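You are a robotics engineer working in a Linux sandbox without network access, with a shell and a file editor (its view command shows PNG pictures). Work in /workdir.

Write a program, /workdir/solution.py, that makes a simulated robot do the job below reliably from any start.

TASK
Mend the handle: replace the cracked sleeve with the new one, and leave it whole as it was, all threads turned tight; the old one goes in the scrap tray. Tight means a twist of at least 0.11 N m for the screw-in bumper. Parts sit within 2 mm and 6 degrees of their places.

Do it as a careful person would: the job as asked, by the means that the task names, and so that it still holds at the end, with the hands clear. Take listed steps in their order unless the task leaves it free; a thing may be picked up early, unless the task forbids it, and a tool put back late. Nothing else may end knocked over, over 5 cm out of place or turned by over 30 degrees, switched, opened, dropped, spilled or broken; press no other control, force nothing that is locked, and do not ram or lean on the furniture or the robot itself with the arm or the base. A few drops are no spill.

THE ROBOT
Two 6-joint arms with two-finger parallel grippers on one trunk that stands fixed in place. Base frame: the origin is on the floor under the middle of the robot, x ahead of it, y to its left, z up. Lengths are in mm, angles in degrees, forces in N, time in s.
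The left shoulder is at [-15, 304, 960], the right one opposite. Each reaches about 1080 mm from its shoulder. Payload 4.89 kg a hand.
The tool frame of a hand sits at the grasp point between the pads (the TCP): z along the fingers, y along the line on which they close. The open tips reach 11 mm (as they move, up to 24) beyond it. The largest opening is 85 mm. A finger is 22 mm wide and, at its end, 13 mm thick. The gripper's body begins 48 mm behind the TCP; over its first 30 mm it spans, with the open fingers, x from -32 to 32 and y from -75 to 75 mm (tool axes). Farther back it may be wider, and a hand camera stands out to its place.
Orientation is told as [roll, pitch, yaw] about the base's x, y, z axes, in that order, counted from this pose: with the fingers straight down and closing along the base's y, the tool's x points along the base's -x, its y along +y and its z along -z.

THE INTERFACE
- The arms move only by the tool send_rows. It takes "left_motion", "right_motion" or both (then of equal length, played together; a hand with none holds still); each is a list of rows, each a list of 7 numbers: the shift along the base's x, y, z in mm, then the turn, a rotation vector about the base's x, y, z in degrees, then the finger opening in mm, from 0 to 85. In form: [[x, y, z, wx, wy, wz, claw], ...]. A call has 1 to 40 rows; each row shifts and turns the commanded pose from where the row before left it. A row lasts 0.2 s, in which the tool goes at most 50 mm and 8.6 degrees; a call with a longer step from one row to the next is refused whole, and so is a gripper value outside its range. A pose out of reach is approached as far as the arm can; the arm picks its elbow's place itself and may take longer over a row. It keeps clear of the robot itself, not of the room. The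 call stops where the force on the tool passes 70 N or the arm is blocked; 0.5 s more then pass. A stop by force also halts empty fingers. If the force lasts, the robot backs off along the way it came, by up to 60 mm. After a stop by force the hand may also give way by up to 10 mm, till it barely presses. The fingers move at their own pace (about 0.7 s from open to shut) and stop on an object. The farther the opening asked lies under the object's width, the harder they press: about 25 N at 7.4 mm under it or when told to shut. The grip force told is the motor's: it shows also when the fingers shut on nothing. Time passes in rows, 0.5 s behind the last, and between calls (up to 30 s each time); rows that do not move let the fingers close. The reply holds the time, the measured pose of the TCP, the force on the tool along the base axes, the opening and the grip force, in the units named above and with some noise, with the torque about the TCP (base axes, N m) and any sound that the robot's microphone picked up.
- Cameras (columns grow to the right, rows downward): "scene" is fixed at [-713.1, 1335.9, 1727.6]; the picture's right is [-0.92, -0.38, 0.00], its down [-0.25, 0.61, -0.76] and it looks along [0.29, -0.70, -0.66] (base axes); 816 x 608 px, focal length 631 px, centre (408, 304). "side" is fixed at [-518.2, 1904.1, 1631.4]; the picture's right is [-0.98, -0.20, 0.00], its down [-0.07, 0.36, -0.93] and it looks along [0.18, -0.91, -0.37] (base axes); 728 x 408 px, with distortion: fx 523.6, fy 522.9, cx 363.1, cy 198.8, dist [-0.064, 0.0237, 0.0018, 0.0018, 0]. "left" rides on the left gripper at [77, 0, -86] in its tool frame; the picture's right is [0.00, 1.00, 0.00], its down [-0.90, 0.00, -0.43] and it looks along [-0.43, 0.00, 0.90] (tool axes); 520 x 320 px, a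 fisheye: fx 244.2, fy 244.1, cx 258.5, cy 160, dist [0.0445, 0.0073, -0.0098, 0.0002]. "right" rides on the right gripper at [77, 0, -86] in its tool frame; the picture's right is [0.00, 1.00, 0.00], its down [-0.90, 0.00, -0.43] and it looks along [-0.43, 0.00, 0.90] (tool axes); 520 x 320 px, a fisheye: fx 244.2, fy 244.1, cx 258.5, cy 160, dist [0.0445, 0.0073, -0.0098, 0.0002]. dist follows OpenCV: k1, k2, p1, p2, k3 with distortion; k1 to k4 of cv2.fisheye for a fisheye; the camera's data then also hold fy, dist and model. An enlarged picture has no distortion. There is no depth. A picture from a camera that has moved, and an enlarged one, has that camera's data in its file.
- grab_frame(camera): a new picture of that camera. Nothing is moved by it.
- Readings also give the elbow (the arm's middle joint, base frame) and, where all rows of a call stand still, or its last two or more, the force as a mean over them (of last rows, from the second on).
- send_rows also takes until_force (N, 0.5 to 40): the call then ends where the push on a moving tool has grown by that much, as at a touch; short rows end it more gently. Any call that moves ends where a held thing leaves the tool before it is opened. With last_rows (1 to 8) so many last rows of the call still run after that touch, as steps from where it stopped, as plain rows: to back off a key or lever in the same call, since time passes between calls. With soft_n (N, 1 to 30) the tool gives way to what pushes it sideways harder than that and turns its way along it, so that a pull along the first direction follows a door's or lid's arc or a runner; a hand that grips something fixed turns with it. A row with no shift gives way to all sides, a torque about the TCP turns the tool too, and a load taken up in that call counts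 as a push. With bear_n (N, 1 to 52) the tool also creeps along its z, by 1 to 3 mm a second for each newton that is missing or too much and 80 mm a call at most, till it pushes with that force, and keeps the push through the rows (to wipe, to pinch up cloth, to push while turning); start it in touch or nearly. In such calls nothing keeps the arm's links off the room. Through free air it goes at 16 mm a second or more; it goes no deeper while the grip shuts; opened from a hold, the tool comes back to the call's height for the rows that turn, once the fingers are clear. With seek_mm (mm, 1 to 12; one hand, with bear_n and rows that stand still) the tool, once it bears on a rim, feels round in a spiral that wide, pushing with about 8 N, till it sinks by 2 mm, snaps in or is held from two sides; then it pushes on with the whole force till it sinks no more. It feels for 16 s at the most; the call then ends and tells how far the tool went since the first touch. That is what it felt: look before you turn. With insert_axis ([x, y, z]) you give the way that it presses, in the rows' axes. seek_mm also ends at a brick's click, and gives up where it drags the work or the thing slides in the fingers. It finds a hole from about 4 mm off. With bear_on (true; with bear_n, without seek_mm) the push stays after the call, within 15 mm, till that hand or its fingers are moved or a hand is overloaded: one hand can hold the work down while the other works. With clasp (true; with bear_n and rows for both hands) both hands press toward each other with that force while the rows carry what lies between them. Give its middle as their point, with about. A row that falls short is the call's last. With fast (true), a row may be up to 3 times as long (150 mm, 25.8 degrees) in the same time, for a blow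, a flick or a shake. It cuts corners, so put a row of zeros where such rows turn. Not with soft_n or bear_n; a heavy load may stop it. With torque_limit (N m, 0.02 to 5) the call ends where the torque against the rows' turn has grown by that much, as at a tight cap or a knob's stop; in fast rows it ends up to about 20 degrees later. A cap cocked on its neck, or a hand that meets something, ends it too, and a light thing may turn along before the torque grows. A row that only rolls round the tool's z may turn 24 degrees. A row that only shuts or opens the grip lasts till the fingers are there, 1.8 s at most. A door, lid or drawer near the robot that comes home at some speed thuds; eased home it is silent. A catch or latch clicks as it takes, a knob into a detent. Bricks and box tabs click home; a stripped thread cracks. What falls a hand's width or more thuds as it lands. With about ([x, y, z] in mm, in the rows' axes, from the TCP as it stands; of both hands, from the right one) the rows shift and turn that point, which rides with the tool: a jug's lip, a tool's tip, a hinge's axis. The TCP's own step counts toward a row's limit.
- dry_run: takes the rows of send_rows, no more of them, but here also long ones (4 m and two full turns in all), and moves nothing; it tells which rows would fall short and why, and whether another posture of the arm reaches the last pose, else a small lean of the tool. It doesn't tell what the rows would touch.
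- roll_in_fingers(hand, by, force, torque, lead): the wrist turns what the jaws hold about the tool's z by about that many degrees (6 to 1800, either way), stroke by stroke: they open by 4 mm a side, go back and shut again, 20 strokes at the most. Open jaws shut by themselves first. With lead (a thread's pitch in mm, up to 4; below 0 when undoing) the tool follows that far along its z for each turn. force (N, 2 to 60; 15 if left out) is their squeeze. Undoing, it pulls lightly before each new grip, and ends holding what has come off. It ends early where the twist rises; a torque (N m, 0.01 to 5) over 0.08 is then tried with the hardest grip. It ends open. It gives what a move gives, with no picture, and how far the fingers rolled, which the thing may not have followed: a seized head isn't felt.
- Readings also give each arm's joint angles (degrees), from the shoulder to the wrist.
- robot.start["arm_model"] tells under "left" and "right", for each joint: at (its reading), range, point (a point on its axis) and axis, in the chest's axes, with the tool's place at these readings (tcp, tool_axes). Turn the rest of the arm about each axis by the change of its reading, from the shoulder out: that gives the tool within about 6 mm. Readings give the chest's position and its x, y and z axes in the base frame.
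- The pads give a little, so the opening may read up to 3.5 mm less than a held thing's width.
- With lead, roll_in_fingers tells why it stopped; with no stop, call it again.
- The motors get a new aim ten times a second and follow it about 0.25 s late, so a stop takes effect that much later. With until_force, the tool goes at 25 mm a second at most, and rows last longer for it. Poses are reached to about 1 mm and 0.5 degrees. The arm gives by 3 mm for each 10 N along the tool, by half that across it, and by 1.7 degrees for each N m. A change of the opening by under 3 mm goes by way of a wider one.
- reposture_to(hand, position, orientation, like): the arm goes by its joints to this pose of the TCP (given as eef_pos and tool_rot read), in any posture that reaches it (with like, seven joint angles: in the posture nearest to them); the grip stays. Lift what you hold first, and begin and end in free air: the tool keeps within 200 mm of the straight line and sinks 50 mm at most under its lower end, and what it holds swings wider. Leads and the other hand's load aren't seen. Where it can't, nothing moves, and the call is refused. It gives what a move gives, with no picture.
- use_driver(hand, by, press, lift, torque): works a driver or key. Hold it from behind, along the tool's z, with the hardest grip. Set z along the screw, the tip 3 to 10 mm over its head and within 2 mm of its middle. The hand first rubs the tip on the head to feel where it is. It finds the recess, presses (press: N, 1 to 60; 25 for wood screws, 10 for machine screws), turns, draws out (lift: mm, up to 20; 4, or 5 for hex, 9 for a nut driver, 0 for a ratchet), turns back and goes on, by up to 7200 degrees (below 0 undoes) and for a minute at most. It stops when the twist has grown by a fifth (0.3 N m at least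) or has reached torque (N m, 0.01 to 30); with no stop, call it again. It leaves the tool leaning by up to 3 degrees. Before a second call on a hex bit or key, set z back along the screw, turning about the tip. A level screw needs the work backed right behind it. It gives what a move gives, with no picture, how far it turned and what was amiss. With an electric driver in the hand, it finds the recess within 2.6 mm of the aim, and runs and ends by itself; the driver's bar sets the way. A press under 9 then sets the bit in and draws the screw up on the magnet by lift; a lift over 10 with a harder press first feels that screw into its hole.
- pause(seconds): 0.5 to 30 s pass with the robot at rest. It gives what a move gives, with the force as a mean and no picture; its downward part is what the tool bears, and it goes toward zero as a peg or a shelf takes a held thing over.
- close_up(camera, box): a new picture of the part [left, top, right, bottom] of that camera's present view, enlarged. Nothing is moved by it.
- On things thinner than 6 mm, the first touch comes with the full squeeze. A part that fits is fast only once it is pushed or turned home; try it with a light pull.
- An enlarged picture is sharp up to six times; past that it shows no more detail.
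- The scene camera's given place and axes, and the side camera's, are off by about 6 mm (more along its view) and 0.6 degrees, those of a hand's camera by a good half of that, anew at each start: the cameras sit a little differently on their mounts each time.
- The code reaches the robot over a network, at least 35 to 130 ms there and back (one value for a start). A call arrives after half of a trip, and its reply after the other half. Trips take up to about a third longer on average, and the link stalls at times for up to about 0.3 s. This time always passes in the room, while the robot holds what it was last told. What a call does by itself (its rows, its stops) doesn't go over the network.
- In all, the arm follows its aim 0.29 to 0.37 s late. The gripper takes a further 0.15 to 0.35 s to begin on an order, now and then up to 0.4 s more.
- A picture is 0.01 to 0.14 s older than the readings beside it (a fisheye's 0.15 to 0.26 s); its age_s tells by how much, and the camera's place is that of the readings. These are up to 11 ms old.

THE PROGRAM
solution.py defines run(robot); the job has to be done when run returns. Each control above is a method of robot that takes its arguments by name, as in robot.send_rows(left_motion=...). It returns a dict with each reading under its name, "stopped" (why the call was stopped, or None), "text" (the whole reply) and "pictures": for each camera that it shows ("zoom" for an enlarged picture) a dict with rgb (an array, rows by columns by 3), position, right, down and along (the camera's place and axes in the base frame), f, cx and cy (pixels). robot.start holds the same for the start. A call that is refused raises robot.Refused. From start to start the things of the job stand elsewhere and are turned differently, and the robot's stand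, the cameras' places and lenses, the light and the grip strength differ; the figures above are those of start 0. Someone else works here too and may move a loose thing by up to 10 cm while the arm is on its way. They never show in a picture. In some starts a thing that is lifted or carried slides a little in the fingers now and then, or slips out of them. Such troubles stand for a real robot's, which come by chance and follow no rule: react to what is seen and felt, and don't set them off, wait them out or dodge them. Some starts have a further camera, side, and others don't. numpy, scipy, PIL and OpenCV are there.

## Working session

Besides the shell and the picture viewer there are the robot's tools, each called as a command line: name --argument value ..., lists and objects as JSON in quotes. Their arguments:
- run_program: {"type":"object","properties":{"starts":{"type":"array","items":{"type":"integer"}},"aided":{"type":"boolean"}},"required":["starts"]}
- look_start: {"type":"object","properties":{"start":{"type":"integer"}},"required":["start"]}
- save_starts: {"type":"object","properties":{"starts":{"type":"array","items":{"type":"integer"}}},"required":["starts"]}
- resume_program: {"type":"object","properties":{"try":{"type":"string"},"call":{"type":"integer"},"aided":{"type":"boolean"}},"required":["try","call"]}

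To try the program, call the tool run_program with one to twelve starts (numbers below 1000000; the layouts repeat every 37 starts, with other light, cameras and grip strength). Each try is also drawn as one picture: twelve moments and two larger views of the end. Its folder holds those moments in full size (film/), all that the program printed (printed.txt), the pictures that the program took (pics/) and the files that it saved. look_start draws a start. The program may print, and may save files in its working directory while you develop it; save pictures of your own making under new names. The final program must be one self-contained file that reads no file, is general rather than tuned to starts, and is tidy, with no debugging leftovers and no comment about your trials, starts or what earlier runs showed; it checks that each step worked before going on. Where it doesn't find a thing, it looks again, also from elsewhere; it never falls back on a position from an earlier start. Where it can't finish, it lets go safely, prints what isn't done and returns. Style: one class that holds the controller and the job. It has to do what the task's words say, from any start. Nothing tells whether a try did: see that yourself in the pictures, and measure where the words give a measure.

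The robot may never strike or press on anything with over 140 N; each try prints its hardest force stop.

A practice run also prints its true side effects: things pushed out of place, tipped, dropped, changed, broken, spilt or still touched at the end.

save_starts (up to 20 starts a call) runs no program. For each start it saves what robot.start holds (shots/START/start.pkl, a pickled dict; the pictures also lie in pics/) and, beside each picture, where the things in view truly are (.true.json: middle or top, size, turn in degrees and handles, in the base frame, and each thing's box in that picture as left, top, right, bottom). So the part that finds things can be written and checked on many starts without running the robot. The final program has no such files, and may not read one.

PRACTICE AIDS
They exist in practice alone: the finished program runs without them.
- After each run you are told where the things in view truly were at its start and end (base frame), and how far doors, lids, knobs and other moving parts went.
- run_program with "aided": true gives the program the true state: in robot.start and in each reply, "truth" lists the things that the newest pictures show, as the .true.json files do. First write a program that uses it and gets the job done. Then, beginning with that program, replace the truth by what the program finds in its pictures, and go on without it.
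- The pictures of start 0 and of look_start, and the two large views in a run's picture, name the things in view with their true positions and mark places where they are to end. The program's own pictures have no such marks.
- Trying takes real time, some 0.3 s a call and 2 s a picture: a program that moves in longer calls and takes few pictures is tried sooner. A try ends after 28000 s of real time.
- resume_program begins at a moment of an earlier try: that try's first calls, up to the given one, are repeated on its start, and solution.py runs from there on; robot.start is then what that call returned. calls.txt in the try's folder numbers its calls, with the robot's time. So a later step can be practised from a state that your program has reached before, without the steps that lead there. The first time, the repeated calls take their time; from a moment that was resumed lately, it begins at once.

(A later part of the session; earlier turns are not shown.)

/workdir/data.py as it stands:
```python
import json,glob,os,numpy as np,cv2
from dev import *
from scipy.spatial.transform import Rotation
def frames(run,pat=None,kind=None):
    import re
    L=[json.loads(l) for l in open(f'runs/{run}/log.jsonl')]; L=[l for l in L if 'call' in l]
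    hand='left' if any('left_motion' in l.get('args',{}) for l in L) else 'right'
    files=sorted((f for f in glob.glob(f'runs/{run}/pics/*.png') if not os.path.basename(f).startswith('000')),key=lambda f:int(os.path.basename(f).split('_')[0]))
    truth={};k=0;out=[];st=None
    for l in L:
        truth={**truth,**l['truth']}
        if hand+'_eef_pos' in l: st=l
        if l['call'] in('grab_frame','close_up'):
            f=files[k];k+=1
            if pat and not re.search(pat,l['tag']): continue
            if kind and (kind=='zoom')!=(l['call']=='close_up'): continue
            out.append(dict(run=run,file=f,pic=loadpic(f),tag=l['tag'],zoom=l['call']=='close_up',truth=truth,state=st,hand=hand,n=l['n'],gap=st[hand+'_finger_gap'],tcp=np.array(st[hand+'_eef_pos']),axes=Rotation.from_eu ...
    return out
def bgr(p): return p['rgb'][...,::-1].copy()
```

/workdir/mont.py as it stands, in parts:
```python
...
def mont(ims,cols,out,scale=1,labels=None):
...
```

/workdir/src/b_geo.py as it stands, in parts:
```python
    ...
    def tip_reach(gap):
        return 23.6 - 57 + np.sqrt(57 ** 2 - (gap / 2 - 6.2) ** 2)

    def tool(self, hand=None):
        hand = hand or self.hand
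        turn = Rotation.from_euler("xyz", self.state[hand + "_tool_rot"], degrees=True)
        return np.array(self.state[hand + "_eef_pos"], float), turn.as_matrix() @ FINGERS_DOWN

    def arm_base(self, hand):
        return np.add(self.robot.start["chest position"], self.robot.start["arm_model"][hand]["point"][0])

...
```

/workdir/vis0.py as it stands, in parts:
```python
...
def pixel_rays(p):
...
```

View /workdir/v/a.png

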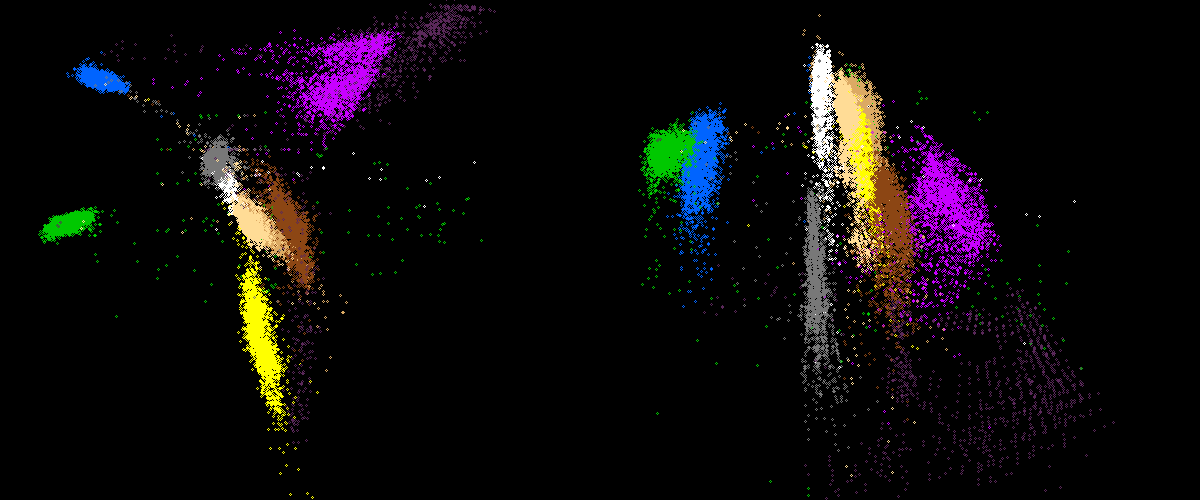

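```bash
cd /workdir && cat > src/a_head.py <<'E'
import itertools
from types import SimpleNamespace

import cv2
import numpy as np
from scipy.ndimage import map_coordinates, maximum_filter, uniform_filter
from scipy.optimize import least_squares
from scipy.spatial.transform import Rotation

UP = np.array([0.0, 0.0, 1.0])
FINGERS_DOWN = np.diag([-1.0, 1.0, -1.0])
BENCH_HEIGHT = 740.0

# Heights above the bench, and the parts' sizes along the handle's axis.
CLAMP_TOP, SEAT, CAP_SEAT, TENON_TOP, HEAD_SEAT = 30, 46, 120, 139, 145
LENGTH = {"old": 64, "new": 64, "black": 6, "red": 4, "cap": 25, "bumper": 15}
SCREW, THREAD, PITCH = 36, 9.5, 1.5
COLOUR = {"old": "brown", "new": "purple", "black": "stitch", "red": "red", "cap": "cream", "bumper": "black"}

# A tone is (log R/G, log B/G, log brightness). The palette has means and spreads relative to the blue mat.
MAT_TONE = np.array([-0.44, 0.31, 4.45])
PALETTE = [("blue", (0.01, 0.00, -0.08), (0.07, 0.05, 0.35)), ("green", (-0.13, -0.65, 0.05), (0.07, 0.06, 0.30)),
           ("wood", (0.64, -0.68, 0.25), (0.055, 0.07, 0.27)), ("yellow", (0.64, -1.18, 0.05), (0.06, 0.16, 0.33)),
           ("purple", (0.97, 0.00, -0.40), (0.15, 0.11, 0.35)), ("purple", (1.25, 0.15, -1.50), (0.20, 0.13, 0.50)),
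           ("brown", (0.76, -0.66, -0.48), (0.06, 0.13, 0.30)), ("brown", (0.77, -0.95, -1.60), (0.08, 0.25, 0.45)),
           ("cream", (0.48, -0.43, 0.42), (0.04, 0.04, 0.27)), ("black", (0.45, -0.36, -1.00), (0.06, 0.05, 0.45)),
           ("red", (1.35, -0.38, -0.40), (0.22, 0.09, 0.35))]
COLOURS = ["blue", "green", "wood", "yellow", "purple", "brown", "cream", "black", "red", "stitch", "any"]


class Unfinished(Exception):
    """The job can't go on."""


class HandleMender:
    def __init__(self, robot):
        self.robot = robot
        self.state = robot.start
        self.things = {}
        self.load = None
        self.gap = 85
        self.camera_error = np.zeros(6)

E
cat > src/d_sight.py <<'E'

    # ---- pictures
    @staticmethod
    def frame(heading, lean=0.0):
        angles = np.stack(np.broadcast_arrays(-np.asarray(lean, float), np.asarray(heading, float)), -1)
        return Rotation.from_euler("yz", angles, degrees=True).as_matrix()

    @staticmethod
    def tone(rgb):
        logs = np.log(np.asarray(rgb, np.float32) + 6)
        return np.stack([logs[..., 0] - logs[..., 1], logs[..., 2] - logs[..., 1], logs.mean(-1)], -1)

    def gripper_solids(self, gap):
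        tip, half = self.tip_reach(gap), gap / 2
        boxes = [((-13, half, -16), (13, half + 16, tip + 1)), ((-22, half, -45), (22, half + 60, 2))]
        boxes += [((x0, -y1, z0), (x1, -y0, z1)) for (x0, y0, z0), (x1, y1, z1) in boxes]
        return [("any", *box) for box in [*boxes, ((-36, -110, -84), (36, 110, -42))]]

    def view(self, picture, hand=None):
        """A picture made ready for measuring: its camera, its mat colour, and the gripper that is in its way."""
        tones, mat = self.tone(picture["rgb"][::3, ::3]).reshape(-1, 3), MAT_TONE
        for radius in (0.17, 0.1):
            near = np.linalg.norm(tones[:, :2] - mat[:2], axis=1) < radius
            mat = np.median(tones[near], 0) if near.sum() > 100 else mat
        view = SimpleNamespace(picture=picture, mat=mat, origin=np.array(picture["position"], float), blocks=[],
                               axes=np.array([picture["right"], picture["down"], picture["along"]], float).T)
        if hand:
            view.tcp, view.tool_axes = self.tool(hand)
            view.blocks.append((self.gripper_solids(self.state[hand + "_finger_gap"]), view.tcp, view.tool_axes))
            view.origin = view.origin + view.tool_axes @ self.camera_error[:3]
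            view.axes = Rotation.from_rotvec(view.tool_axes @ self.camera_error[3:], degrees=True).as_matrix() @ view.axes
        return view

    @staticmethod
    def project(view, points):
        picture = view.picture
        x, y, z = np.moveaxis((points - view.origin) @ view.axes, -1, 0)
        k = picture.get("dist")
        if picture.get("model") == "fisheye":
            radius = np.hypot(x, y) + 1e-9
            angle = np.arctan2(radius, z)
            scale = np.where(angle < 1.02, angle * np.polyval([*k[::-1], 1], angle ** 2), 9) / radius
        else:
            scale = 1 / np.maximum(z, 1e-6)
            if k is not None:
                square = np.minimum((x * x + y * y) * scale ** 2, 1)
                scale = scale * (1 + k[0] * square + k[1] * square ** 2)
        return picture["cx"] + picture["f"] * x * scale, picture["cy"] + picture.get("fy", picture["f"]) * y * scale

    def beliefs(self, view, points):
        """For N points: how well the picture there fits each of COLOURS (0.5 where it can't tell)."""
        rgb = view.picture["rgb"]
        column, row = self.project(view, points)
        tones = self.tone(np.stack([map_coordinates(rgb[..., c], [row, column], float, order=1) for c in range(3)], -1))
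        belief = np.zeros((len(points), len(COLOURS)))
        for colour, mean, spread in PALETTE:
            distance = np.sum(((tones - view.mat - mean) / spread) ** 2, 1)
            belief[:, COLOURS.index(colour)] += (1 + distance / 8) ** -5.5
        belief /= belief.sum(1, keepdims=True) + 3e-4
        belief[:, -2] = belief[:, COLOURS.index("black")] + 0.55 * belief[:, COLOURS.index("cream")]
        belief[:, -1] = 0.5
        belief[(column < 0) | (row < 0) | (column > rgb.shape[1] - 1) | (row > rgb.shape[0] - 1)] = 0.5
        return belief

    @staticmethod
    def cast(solids, places, axes, origin, rays):
        """Range and colour at which N rays meet a body in each of K poses.

        A solid is a box (colour, low corner, high corner) or a tube (colour, low, high, radius, bore).
        """
        start = np.einsum("ki,kij->jk", origin - places, axes)[..., None].astype(np.float32)
        way = np.moveaxis(rays @ axes + 1e-7, -1, 0).astype(np.float32)
        flat = way[0] ** 2 + way[1] ** 2
        nearest = -(start[0] * way[0] + start[1] * way[1]) / flat
        miss = (start[0] * way[1] - start[1] * way[0]) ** 2 / flat

        def slab(k, low, high):
            a, b = (low - start[k]) / way[k], (high - start[k]) / way[k]
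            return np.minimum(a, b), np.maximum(a, b)

        def barrel(radius):
            half = np.where(miss < radius ** 2, np.sqrt(np.abs(radius ** 2 - miss) / flat), -1)
            return nearest - half, nearest + half

        ranges, colours = np.full(flat.shape, np.inf, np.float32), np.full(flat.shape, -1)
        for colour, low, high, *radii in solids:
            spans = [slab(2, low, high), barrel(radii[0])] if radii else [slab(k, low[k], high[k]) for k in range(3)]
            enter, leave = np.max([s[0] for s in spans], 0), np.min([s[1] for s in spans], 0)
            if radii and radii[1]:
                first, last = barrel(radii[1])
                enter = np.where((first < enter) & (enter < last), last, enter)
            hit = (enter < leave) & (enter > 0) & (enter < ranges)
            ranges[hit], colours[hit] = enter[hit], COLOURS.index(colour)
        return ranges, colours

    def blocked_at(self, view, rays, blocks):
        ranges = [self.cast(solids, place[None], axes[None], view.origin, rays)[0][0]
                  for solids, place, axes in [*view.blocks, *blocks]]
        return np.min([np.full(len(rays), np.inf), *ranges], 0)

    def bundle(self, view, centre, radius, count=3000, blocks=()):
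        """Evenly spread rays through a ball, with what the picture shows along each."""
        index = np.arange(count) + 0.5
        sight = (centre[:3] - view.origin) / np.linalg.norm(centre[:3] - view.origin)
        across = np.linalg.svd(sight[None])[2][1:]
        disc = radius * np.sqrt(index / count)[:, None] * np.c_[np.cos(2.39996 * index), np.sin(2.39996 * index)]
        points = centre[:3] + disc @ across
        rays = (points - view.origin) / np.linalg.norm(points - view.origin, axis=1, keepdims=True)
        return SimpleNamespace(origin=view.origin, rays=rays, votes=2 * self.beliefs(view, points) - 1,
                               limit=self.blocked_at(view, rays, blocks), share=np.pi * radius ** 2 / count)

    def match(self, solids, poses, bundles):
        """For poses [x, y, z, heading, lean]: the body's area (mm2) that agrees less that which doesn't, and all of it."""
        poses = np.atleast_2d(poses)
        axes, gain, area = self.frame(poses[:, 3], poses[:, 4]), 0, 1e-6
        for bundle in bundles:
            ranges, colours = self.cast(solids, poses[:, :3], axes, bundle.origin, bundle.rays)
            votes = bundle.votes[np.arange(len(bundle.rays)), colours]
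            gain = gain + bundle.share * np.sum(votes * (ranges < bundle.limit), 1)
            area = area + bundle.share * np.sum(colours >= 0, 1)
        return gain, area

    def fit(self, solids, starts, steps, bundles, halvings=4):
        """Climb from the best of some poses along the given steps. Gives the pose, its gain and its quality (to 1)."""
        moves = np.array(sorted(itertools.product((0, -1, 1), repeat=len(steps)), key=np.count_nonzero)) @ np.array(steps, float)
        poses = np.atleast_2d(starts)
        gains = np.concatenate([self.match(solids, part, bundles)[0] for part in np.array_split(poses, len(poses) // 60 + 1)])
        pose = poses[np.argmax(gains)]
        for _ in range(12 + 2 * halvings):
            gain, area = self.match(solids, pose + moves, bundles)
            best = np.argmax(gain)
            pose = pose + moves[best]
            if best == 0:
                moves, halvings = moves / 2, halvings - 1
                if halvings < 0:
                    break
        return SimpleNamespace(pose=pose, gain=gain[best], quality=gain[best] / area[best])

    # ---- shapes
    @staticmethod
    def part_solids(name, low):
        high, colour = low + LENGTH[name], COLOUR[name]
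        if name == "cap":
            return [(colour, low, high - 2.5, 15.5, 9.5), (colour, high - 6, high, 14, 5.7)]
        if name == "bumper":
            return [(colour, low, high - 2, 12.7, 0), (colour, high - 2, high, 11.5, 0), ("any", low - SCREW, low, 4, 0)]
        return [(colour, low, high, 15.5, 9.5)]

    @staticmethod
    def body_length(pile):
        return sum(LENGTH[name] for name in pile if name != "bumper") or LENGTH["bumper"]

    def pile_solids(self, pile, standing=False):
        """Parts one on another, about the middle of their body. Standing, the screw's tip props the bumper up."""
        solids = []
        low = foot = -self.body_length(pile) / 2
        for name in pile:
            solids += self.part_solids(name, max(low, foot + SCREW) if standing and name == "bumper" else low)
            low += LENGTH[name]
        return solids

    def handle_solids(self, parts, undone=0.0):
        solids, low = [("wood", SEAT, TENON_TOP - 1, 9, 4.5)], SEAT
        for name in parts:
            low = {"cap": CAP_SEAT, "bumper": HEAD_SEAT + undone}.get(name, low)
            solids += self.part_solids(name, low)
            low += LENGTH[name]
        return solids
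E
cat > t4.py <<'E'
from data import *; from label import bench; import types,time,sys,importlib
src=''.join(open('src/'+f).read() for f in('a_head.py','b_geo.py','c_motion.py','d_sight.py')); S=types.ModuleType('S'); exec(src,S.__dict__)
np.set_printoptions(suppress=True,precision=2,linewidth=200)
def mk(): return S.HandleMender(types.SimpleNamespace(start={}))
def V(c,f): c.state=f['state']; return c.view(f['pic'],f['hand'])
PAL=np.array([(200,90,0),(0,160,0),(120,180,230),(0,230,230),(200,0,170),(20,60,130),(255,255,255),(70,70,70),(0,0,255)],float)
def allrays(v):
    from vis0 import pixel_rays
    p=dict(v.picture); p['right'],p['down'],p['along']=v.axes.T; return pixel_rays(p)
def classim(c,v):
    r=allrays(v); b=c.beliefs(v,v.origin+100*r)[:,:9]; im=(b@PAL).clip(0,255); im[np.isfinite(c.blocked_at(v,r,[]))]*=0.5
    return im.reshape(v.picture['rgb'].shape).astype(np.uint8)
def overlay(c,v,solids,pose,im=None):
    r=allrays(v); pose=np.asarray(pose,float); t,l=c.cast(solids,pose[None,:3],c.frame(pose[3],pose[4])[None],v.origin,r); l=l.reshape(v.picture['rgb'].shape[:2])
    im=bgr(v.picture) if im is None else im; e=(l!=np.roll(l,1,0))|(l!=np.roll(l,1,1)); im[e]=(0,255,0); return im
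ALL=('old','black','red','cap','bumper')
if __name__=='__main__':
    c=mk(); ims=[]
    for run,pat,kind in(('015_start9','loose|stack up|sleeve hover|stack hover','zoom'),('015_start7','^overview|old hover','f'),('013_start0','old hover','f')):
        for f in frames(run,pat,kind):
            v=V(c,f); ims+=[bgr(f['pic']),classim(c,v)]
    mont([cv2.resize(i,(390,int(390*i.shape[0]/i.shape[1]))) for i in ims],4,'v/a.png')
E
python3 t4.py
```

```text
(no output)
```

View /workdir/v/a.png

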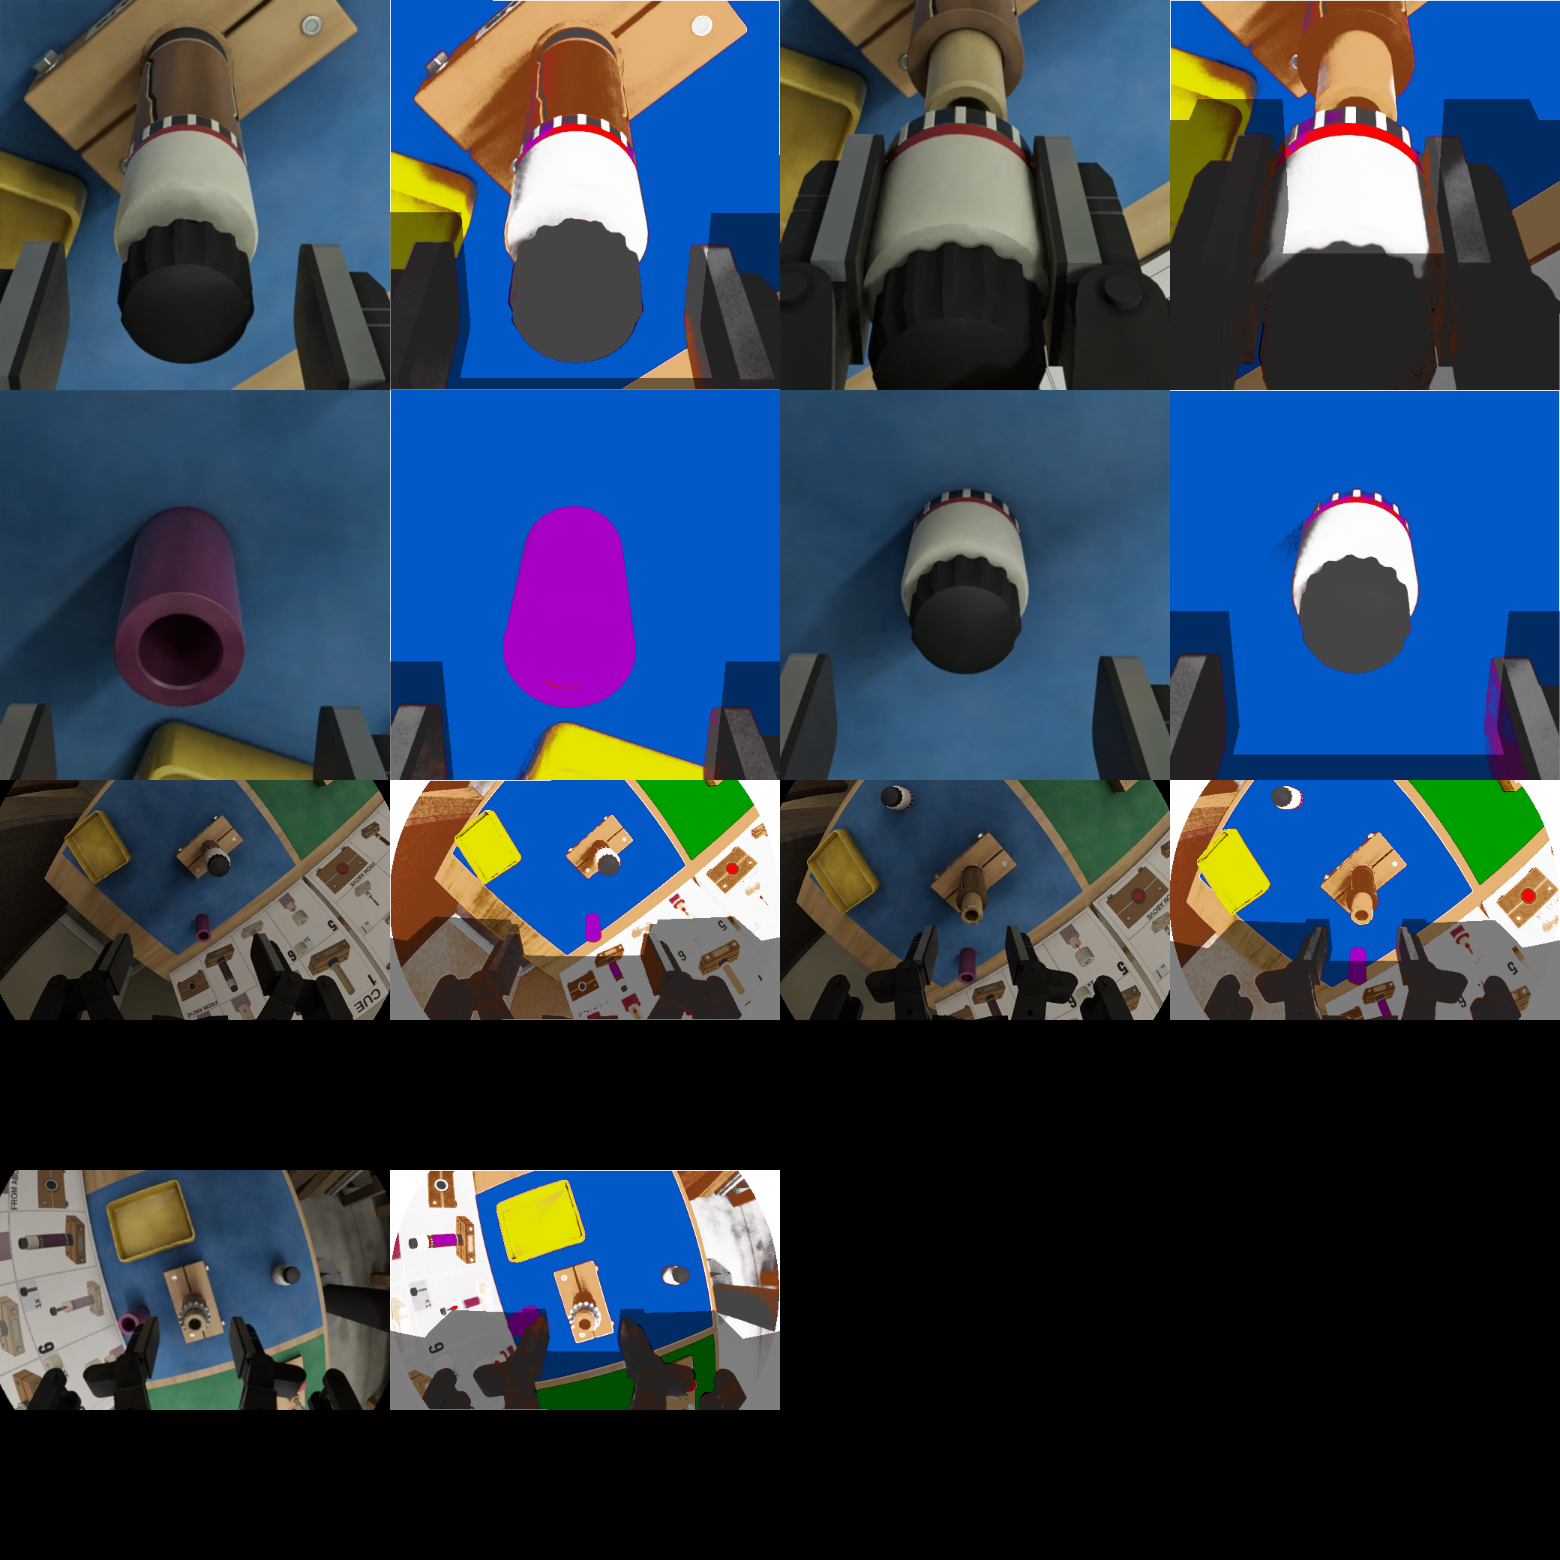

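```bash
cd /workdir && ls && ls src && cat src/a_head.py src/b_geo.py
```

```text
core.py
data.py
dev.py
e1.py
e2.py
e3.py
e4.py
e5.py
label.py
lib.py
mont.py
motion.py
pics
runs
samples.pkl
shots
showlog.py
solution.py
src
start0
summ.py
summ.txt
summ2.py
t1.py
t2.py
t3.py
t4.py
t_reach.py
v
vis0.py
a_head.py
b_geo.py
c_motion.py
d_sight.py
x_e10.py
x_e6.py
x_e7.py
x_e8.py
x_e9.py
y_base.py
z_log.py
import itertools
from types import SimpleNamespace

import cv2
import numpy as np
from scipy.ndimage import map_coordinates, maximum_filter, uniform_filter
from scipy.optimize import least_squares
from scipy.spatial.transform import Rotation

UP = np.array([0.0, 0.0, 1.0])
FINGERS_DOWN = np.diag([-1.0, 1.0, -1.0])
BENCH_HEIGHT = 740.0

# Heights above the bench, and the parts' sizes along the handle's axis.
CLAMP_TOP, SEAT, CAP_SEAT, TENON_TOP, HEAD_SEAT = 30, 46, 120, 139, 145
LENGTH = {"old": 64, "new": 64, "black": 6, "red": 4, "cap": 25, "bumper": 15}
SCREW, THREAD, PITCH = 36, 9.5, 1.5
COLOUR = {"old": "brown", "new": "purple", "black": "stitch", "red": "red", "cap": "cream", "bumper": "black"}

# A tone is (log R/G, log B/G, log brightness). The palette has means and spreads relative to the blue mat.
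MAT_TONE = np.array([-0.44, 0.31, 4.45])
PALETTE = [("blue", (0.01, 0.00, -0.08), (0.07, 0.05, 0.35)), ("green", (-0.13, -0.65, 0.05), (0.07, 0.06, 0.30)),
           ("wood", (0.64, -0.68, 0.25), (0.055, 0.07, 0.27)), ("yellow", (0.64, -1.18, 0.05), (0.06, 0.16, 0.33)),
           ("purple", (0.97, 0.00, -0.40), (0.15, 0.11, 0.35)), ("purple", (1.25, 0.15, -1.50), (0.20, 0.13, 0.50)),
           ("brown", (0.76, -0.66, -0.48), (0.06, 0.13, 0.30)), ("brown", (0.77, -0.95, -1.60), (0.08, 0.25, 0.45)),
           ("cream", (0.48, -0.43, 0.42), (0.04, 0.04, 0.27)), ("black", (0.45, -0.36, -1.00), (0.06, 0.05, 0.45)),
           ("red", (1.35, -0.38, -0.40), (0.22, 0.09, 0.35))]
COLOURS = ["blue", "green", "wood", "yellow", "purple", "brown", "cream", "black", "red", "stitch", "any"]


class Unfinished(Exception):
    """The job can't go on."""


class HandleMender:
    def __init__(self, robot):
        self.robot = robot
        self.state = robot.start
        self.things = {}
        self.load = None
        self.gap = 85
        self.camera_error = np.zeros(6)

    # ---- geometry
    @staticmethod
    def attitude(yaw, tilt):
        angles = np.stack(np.broadcast_arrays(-np.asarray(tilt, float), np.asarray(yaw, float)), -1)
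        return Rotation.from_euler("yz", angles, degrees=True).as_matrix() @ FINGERS_DOWN

    @staticmethod
    def tip_reach(gap):
        return 23.6 - 57 + np.sqrt(57 ** 2 - (gap / 2 - 6.2) ** 2)

    def tool(self, hand=None):
        hand = hand or self.hand
        turn = Rotation.from_euler("xyz", self.state[hand + "_tool_rot"], degrees=True)
        return np.array(self.state[hand + "_eef_pos"], float), turn.as_matrix() @ FINGERS_DOWN

    def arm_base(self, hand):
        return np.add(self.robot.start["chest position"], self.robot.start["arm_model"][hand]["point"][0])

    def arm_balls(self, hand, tcp, axes):
        """Balls round the links for N tool poses; also wrist roll, and slack to the arm's limits."""
        side = 1.0 if hand == "right" else -1.0
        base, along = self.arm_base(hand), axes[:, :, 2]
        wrist = tcp - 242 * along
        flat = (wrist - base)[:, :2]
        span = np.maximum(np.linalg.norm(flat, axis=1), 135)
        heading = np.arctan2(flat[:, 1], flat[:, 0]) - side * np.arcsin(134 / span)
        out = np.stack([np.cos(heading), np.sin(heading), 0 * heading], 1)
        across = side * np.cross(UP, out)
        link = side * np.cross(along, across)
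        lean = np.linalg.norm(link, axis=1)
        link /= np.maximum(lean, 1e-6)[:, None]
        knuckle = wrist - 100 * link
        forearm_end = knuckle - 134 * across
        chord = forearm_end - base
        length = np.linalg.norm(chord, axis=1)
        rise = np.arctan2(chord[:, 2], np.sum(chord * out, 1))
        rise += np.arccos(np.clip((425 ** 2 + length ** 2 - 392 ** 2) / (850 * length), -1, 1))
        elbow = base + 425 * (np.cos(rise)[:, None] * out + np.sin(rise)[:, None] * UP)
        roll = np.degrees(np.arctan2(-np.sum(axes[:, :, 1] * link, 1), -np.sum(axes[:, :, 0] * link, 1)))
        slack = np.min([800 - length, length - 200, 200 * (lean - 0.5), 3 * (168 - np.abs(roll))], 0)
        links = [(base + 138 * across, elbow + 138 * across, [58] * 6), (elbow + 27 * across, elbow + 140 * across, [60] * 3),
                 (elbow + 7 * across, forearm_end + 7 * across, [64, 63, 58, 52, 46, 44, 46, 54, 64, 66, 66, 64]),
                 (forearm_end - 13 * across, knuckle, [48] * 4), (knuckle - 20 * link, wrist + 10 * link, [48] * 4),
                 (wrist - 25 * along, tcp - 115 * along, [44] * 5)]
        centres = np.concatenate([np.linspace(a, b, len(radii), axis=1) for a, b, radii in links], 1)
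        return centres, np.concatenate([radii for _, _, radii in links]), roll, slack

    def hand_balls(self, gap):
        tip, half = self.tip_reach(gap), gap / 2
        balls = [(x, s * (half + 6.5), tip - 6.5 - z, 6.5) for s in (-1, 1) for x in (-5.5, 5.5) for z in (0, 11, 22)]
        balls += [(x, s * (half + y), tip - z, 12) for s in (-1, 1) for x in (-7, 7) for y, z in ((14, 42), (24, 50))]
        balls += [(x, s * y, -66, 17) for s in (-1, 1) for x in (-16, 16) for y in (10, 35, 58)]
        balls += [(0, -22, -95, 40), (0, 22, -95, 40), (84, -10, -99, 22), (84, 10, -99, 22), (55, 0, -115, 24)]
        balls = np.array(balls)
        return balls[:, :3], balls[:, 3]

    def to_bench(self, points):
        return (np.asarray(points, float) - self.bench_origin) @ self.bench_axes

    def from_bench(self, points):
        return np.asarray(points, float) @ self.bench_axes.T + self.bench_origin

    @staticmethod
    def box_distance(points, low, high):
        over = np.maximum(np.subtract(low, points), points - np.array(high))
        return np.linalg.norm(np.maximum(over, 0), axis=-1) + np.minimum(over.max(-1), 0)

    def room_distance(self, points):
        """Distance of points from the furniture, less the berth that it is given."""
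        q = self.to_bench(points)
        leaflet = np.maximum((175 - q[..., 0]) * 0.866 + q[..., 2] * 0.5, q[..., 2] - 268)
        return np.min([self.box_distance(q, (-425, -900, -900), (-325, -220, 2000)) - 10,
                       self.box_distance(q, (-2000, -900, -900), (-325, -295, 2000)) - 12,
                       self.box_distance(q, (-165, 155, -50), (-95, 485, 90)) - 5,
                       self.box_distance(q, (-10, 260, -50), (65, 380, 90)) - 5,
                       leaflet - 3, 380 - q[..., 0]], 0)

    def thing_distance(self, points, skip=()):
        q = self.to_bench(points)
        gaps = [self.box_distance(q, (-235, -340, -60), (400, 1500, 0)) + 6,
                self.box_distance(q, (-37, -57, -20), (31, 57, 32))]
        for name, (foot, axes, low, high) in self.things.items():
            if name not in skip:
                local = (points - foot) @ axes
                if name == "tray":
                    gaps.append(self.box_distance(local, low, high))
                else:
                    side, end = np.hypot(local[..., 0], local[..., 1]) - high[0], np.maximum(-local[..., 2], local[..., 2] - high[2])
                    gaps.append(np.hypot(np.maximum(side, 0), np.maximum(end, 0)) + np.minimum(np.maximum(side, end), 0))
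        return np.min(gaps, 0)

    def clearance(self, poses, gap, skip=()):
        """Free room (mm) round arm, hand and load for poses [x, y, z, yaw, tilt]; below 0 won't do."""
        poses = np.atleast_2d(poses)
        axes = self.attitude(poses[:, 3], poses[:, 4])
        arm, arm_radii, roll, slack = self.arm_balls(self.hand, poses[:, :3], axes)
        hand, hand_radii = self.hand_balls(gap)
        if self.load is not None:
            foot, axis, height = self.load
            hand = np.vstack([hand, foot + np.outer(np.linspace(16, height - 10, 4), axis)])
            hand_radii = np.concatenate([hand_radii, [16] * 4])
        balls = np.concatenate([arm, poses[:, None, :3] + np.einsum("nij,kj->nki", axes, hand)], 1)
        radii = np.concatenate([arm_radii, hand_radii])
        idle = np.linalg.norm(balls[:, :, None] - self.idle_balls[:, :3], axis=-1) - self.idle_balls[:, 3]
        free = np.minimum(np.minimum(self.room_distance(balls), self.thing_distance(balls, skip) - 6), idle.min(-1) - 20)
        return np.minimum((free - radii).min(1), 4 * slack)

    def choose_arm(self):
        self.hand, idle = sorted(("left", "right"), key=lambda h: np.linalg.norm(self.arm_base(h) - self.bench_origin))
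        tcp, axes = self.tool(idle)
        arm, arm_radii = self.arm_balls(idle, tcp[None], axes[None])[:2]
        hand, hand_radii = self.hand_balls(85)
        self.idle_balls = np.vstack([np.c_[arm[0], arm_radii], np.c_[tcp + hand[::3] @ axes.T, hand_radii[::3] + 10]])
        reach = self.bench_origin - self.arm_base(self.hand)
        self.ahead = np.degrees(np.arctan2(reach[1], reach[0])) - (11 if self.hand == "right" else -11)
```

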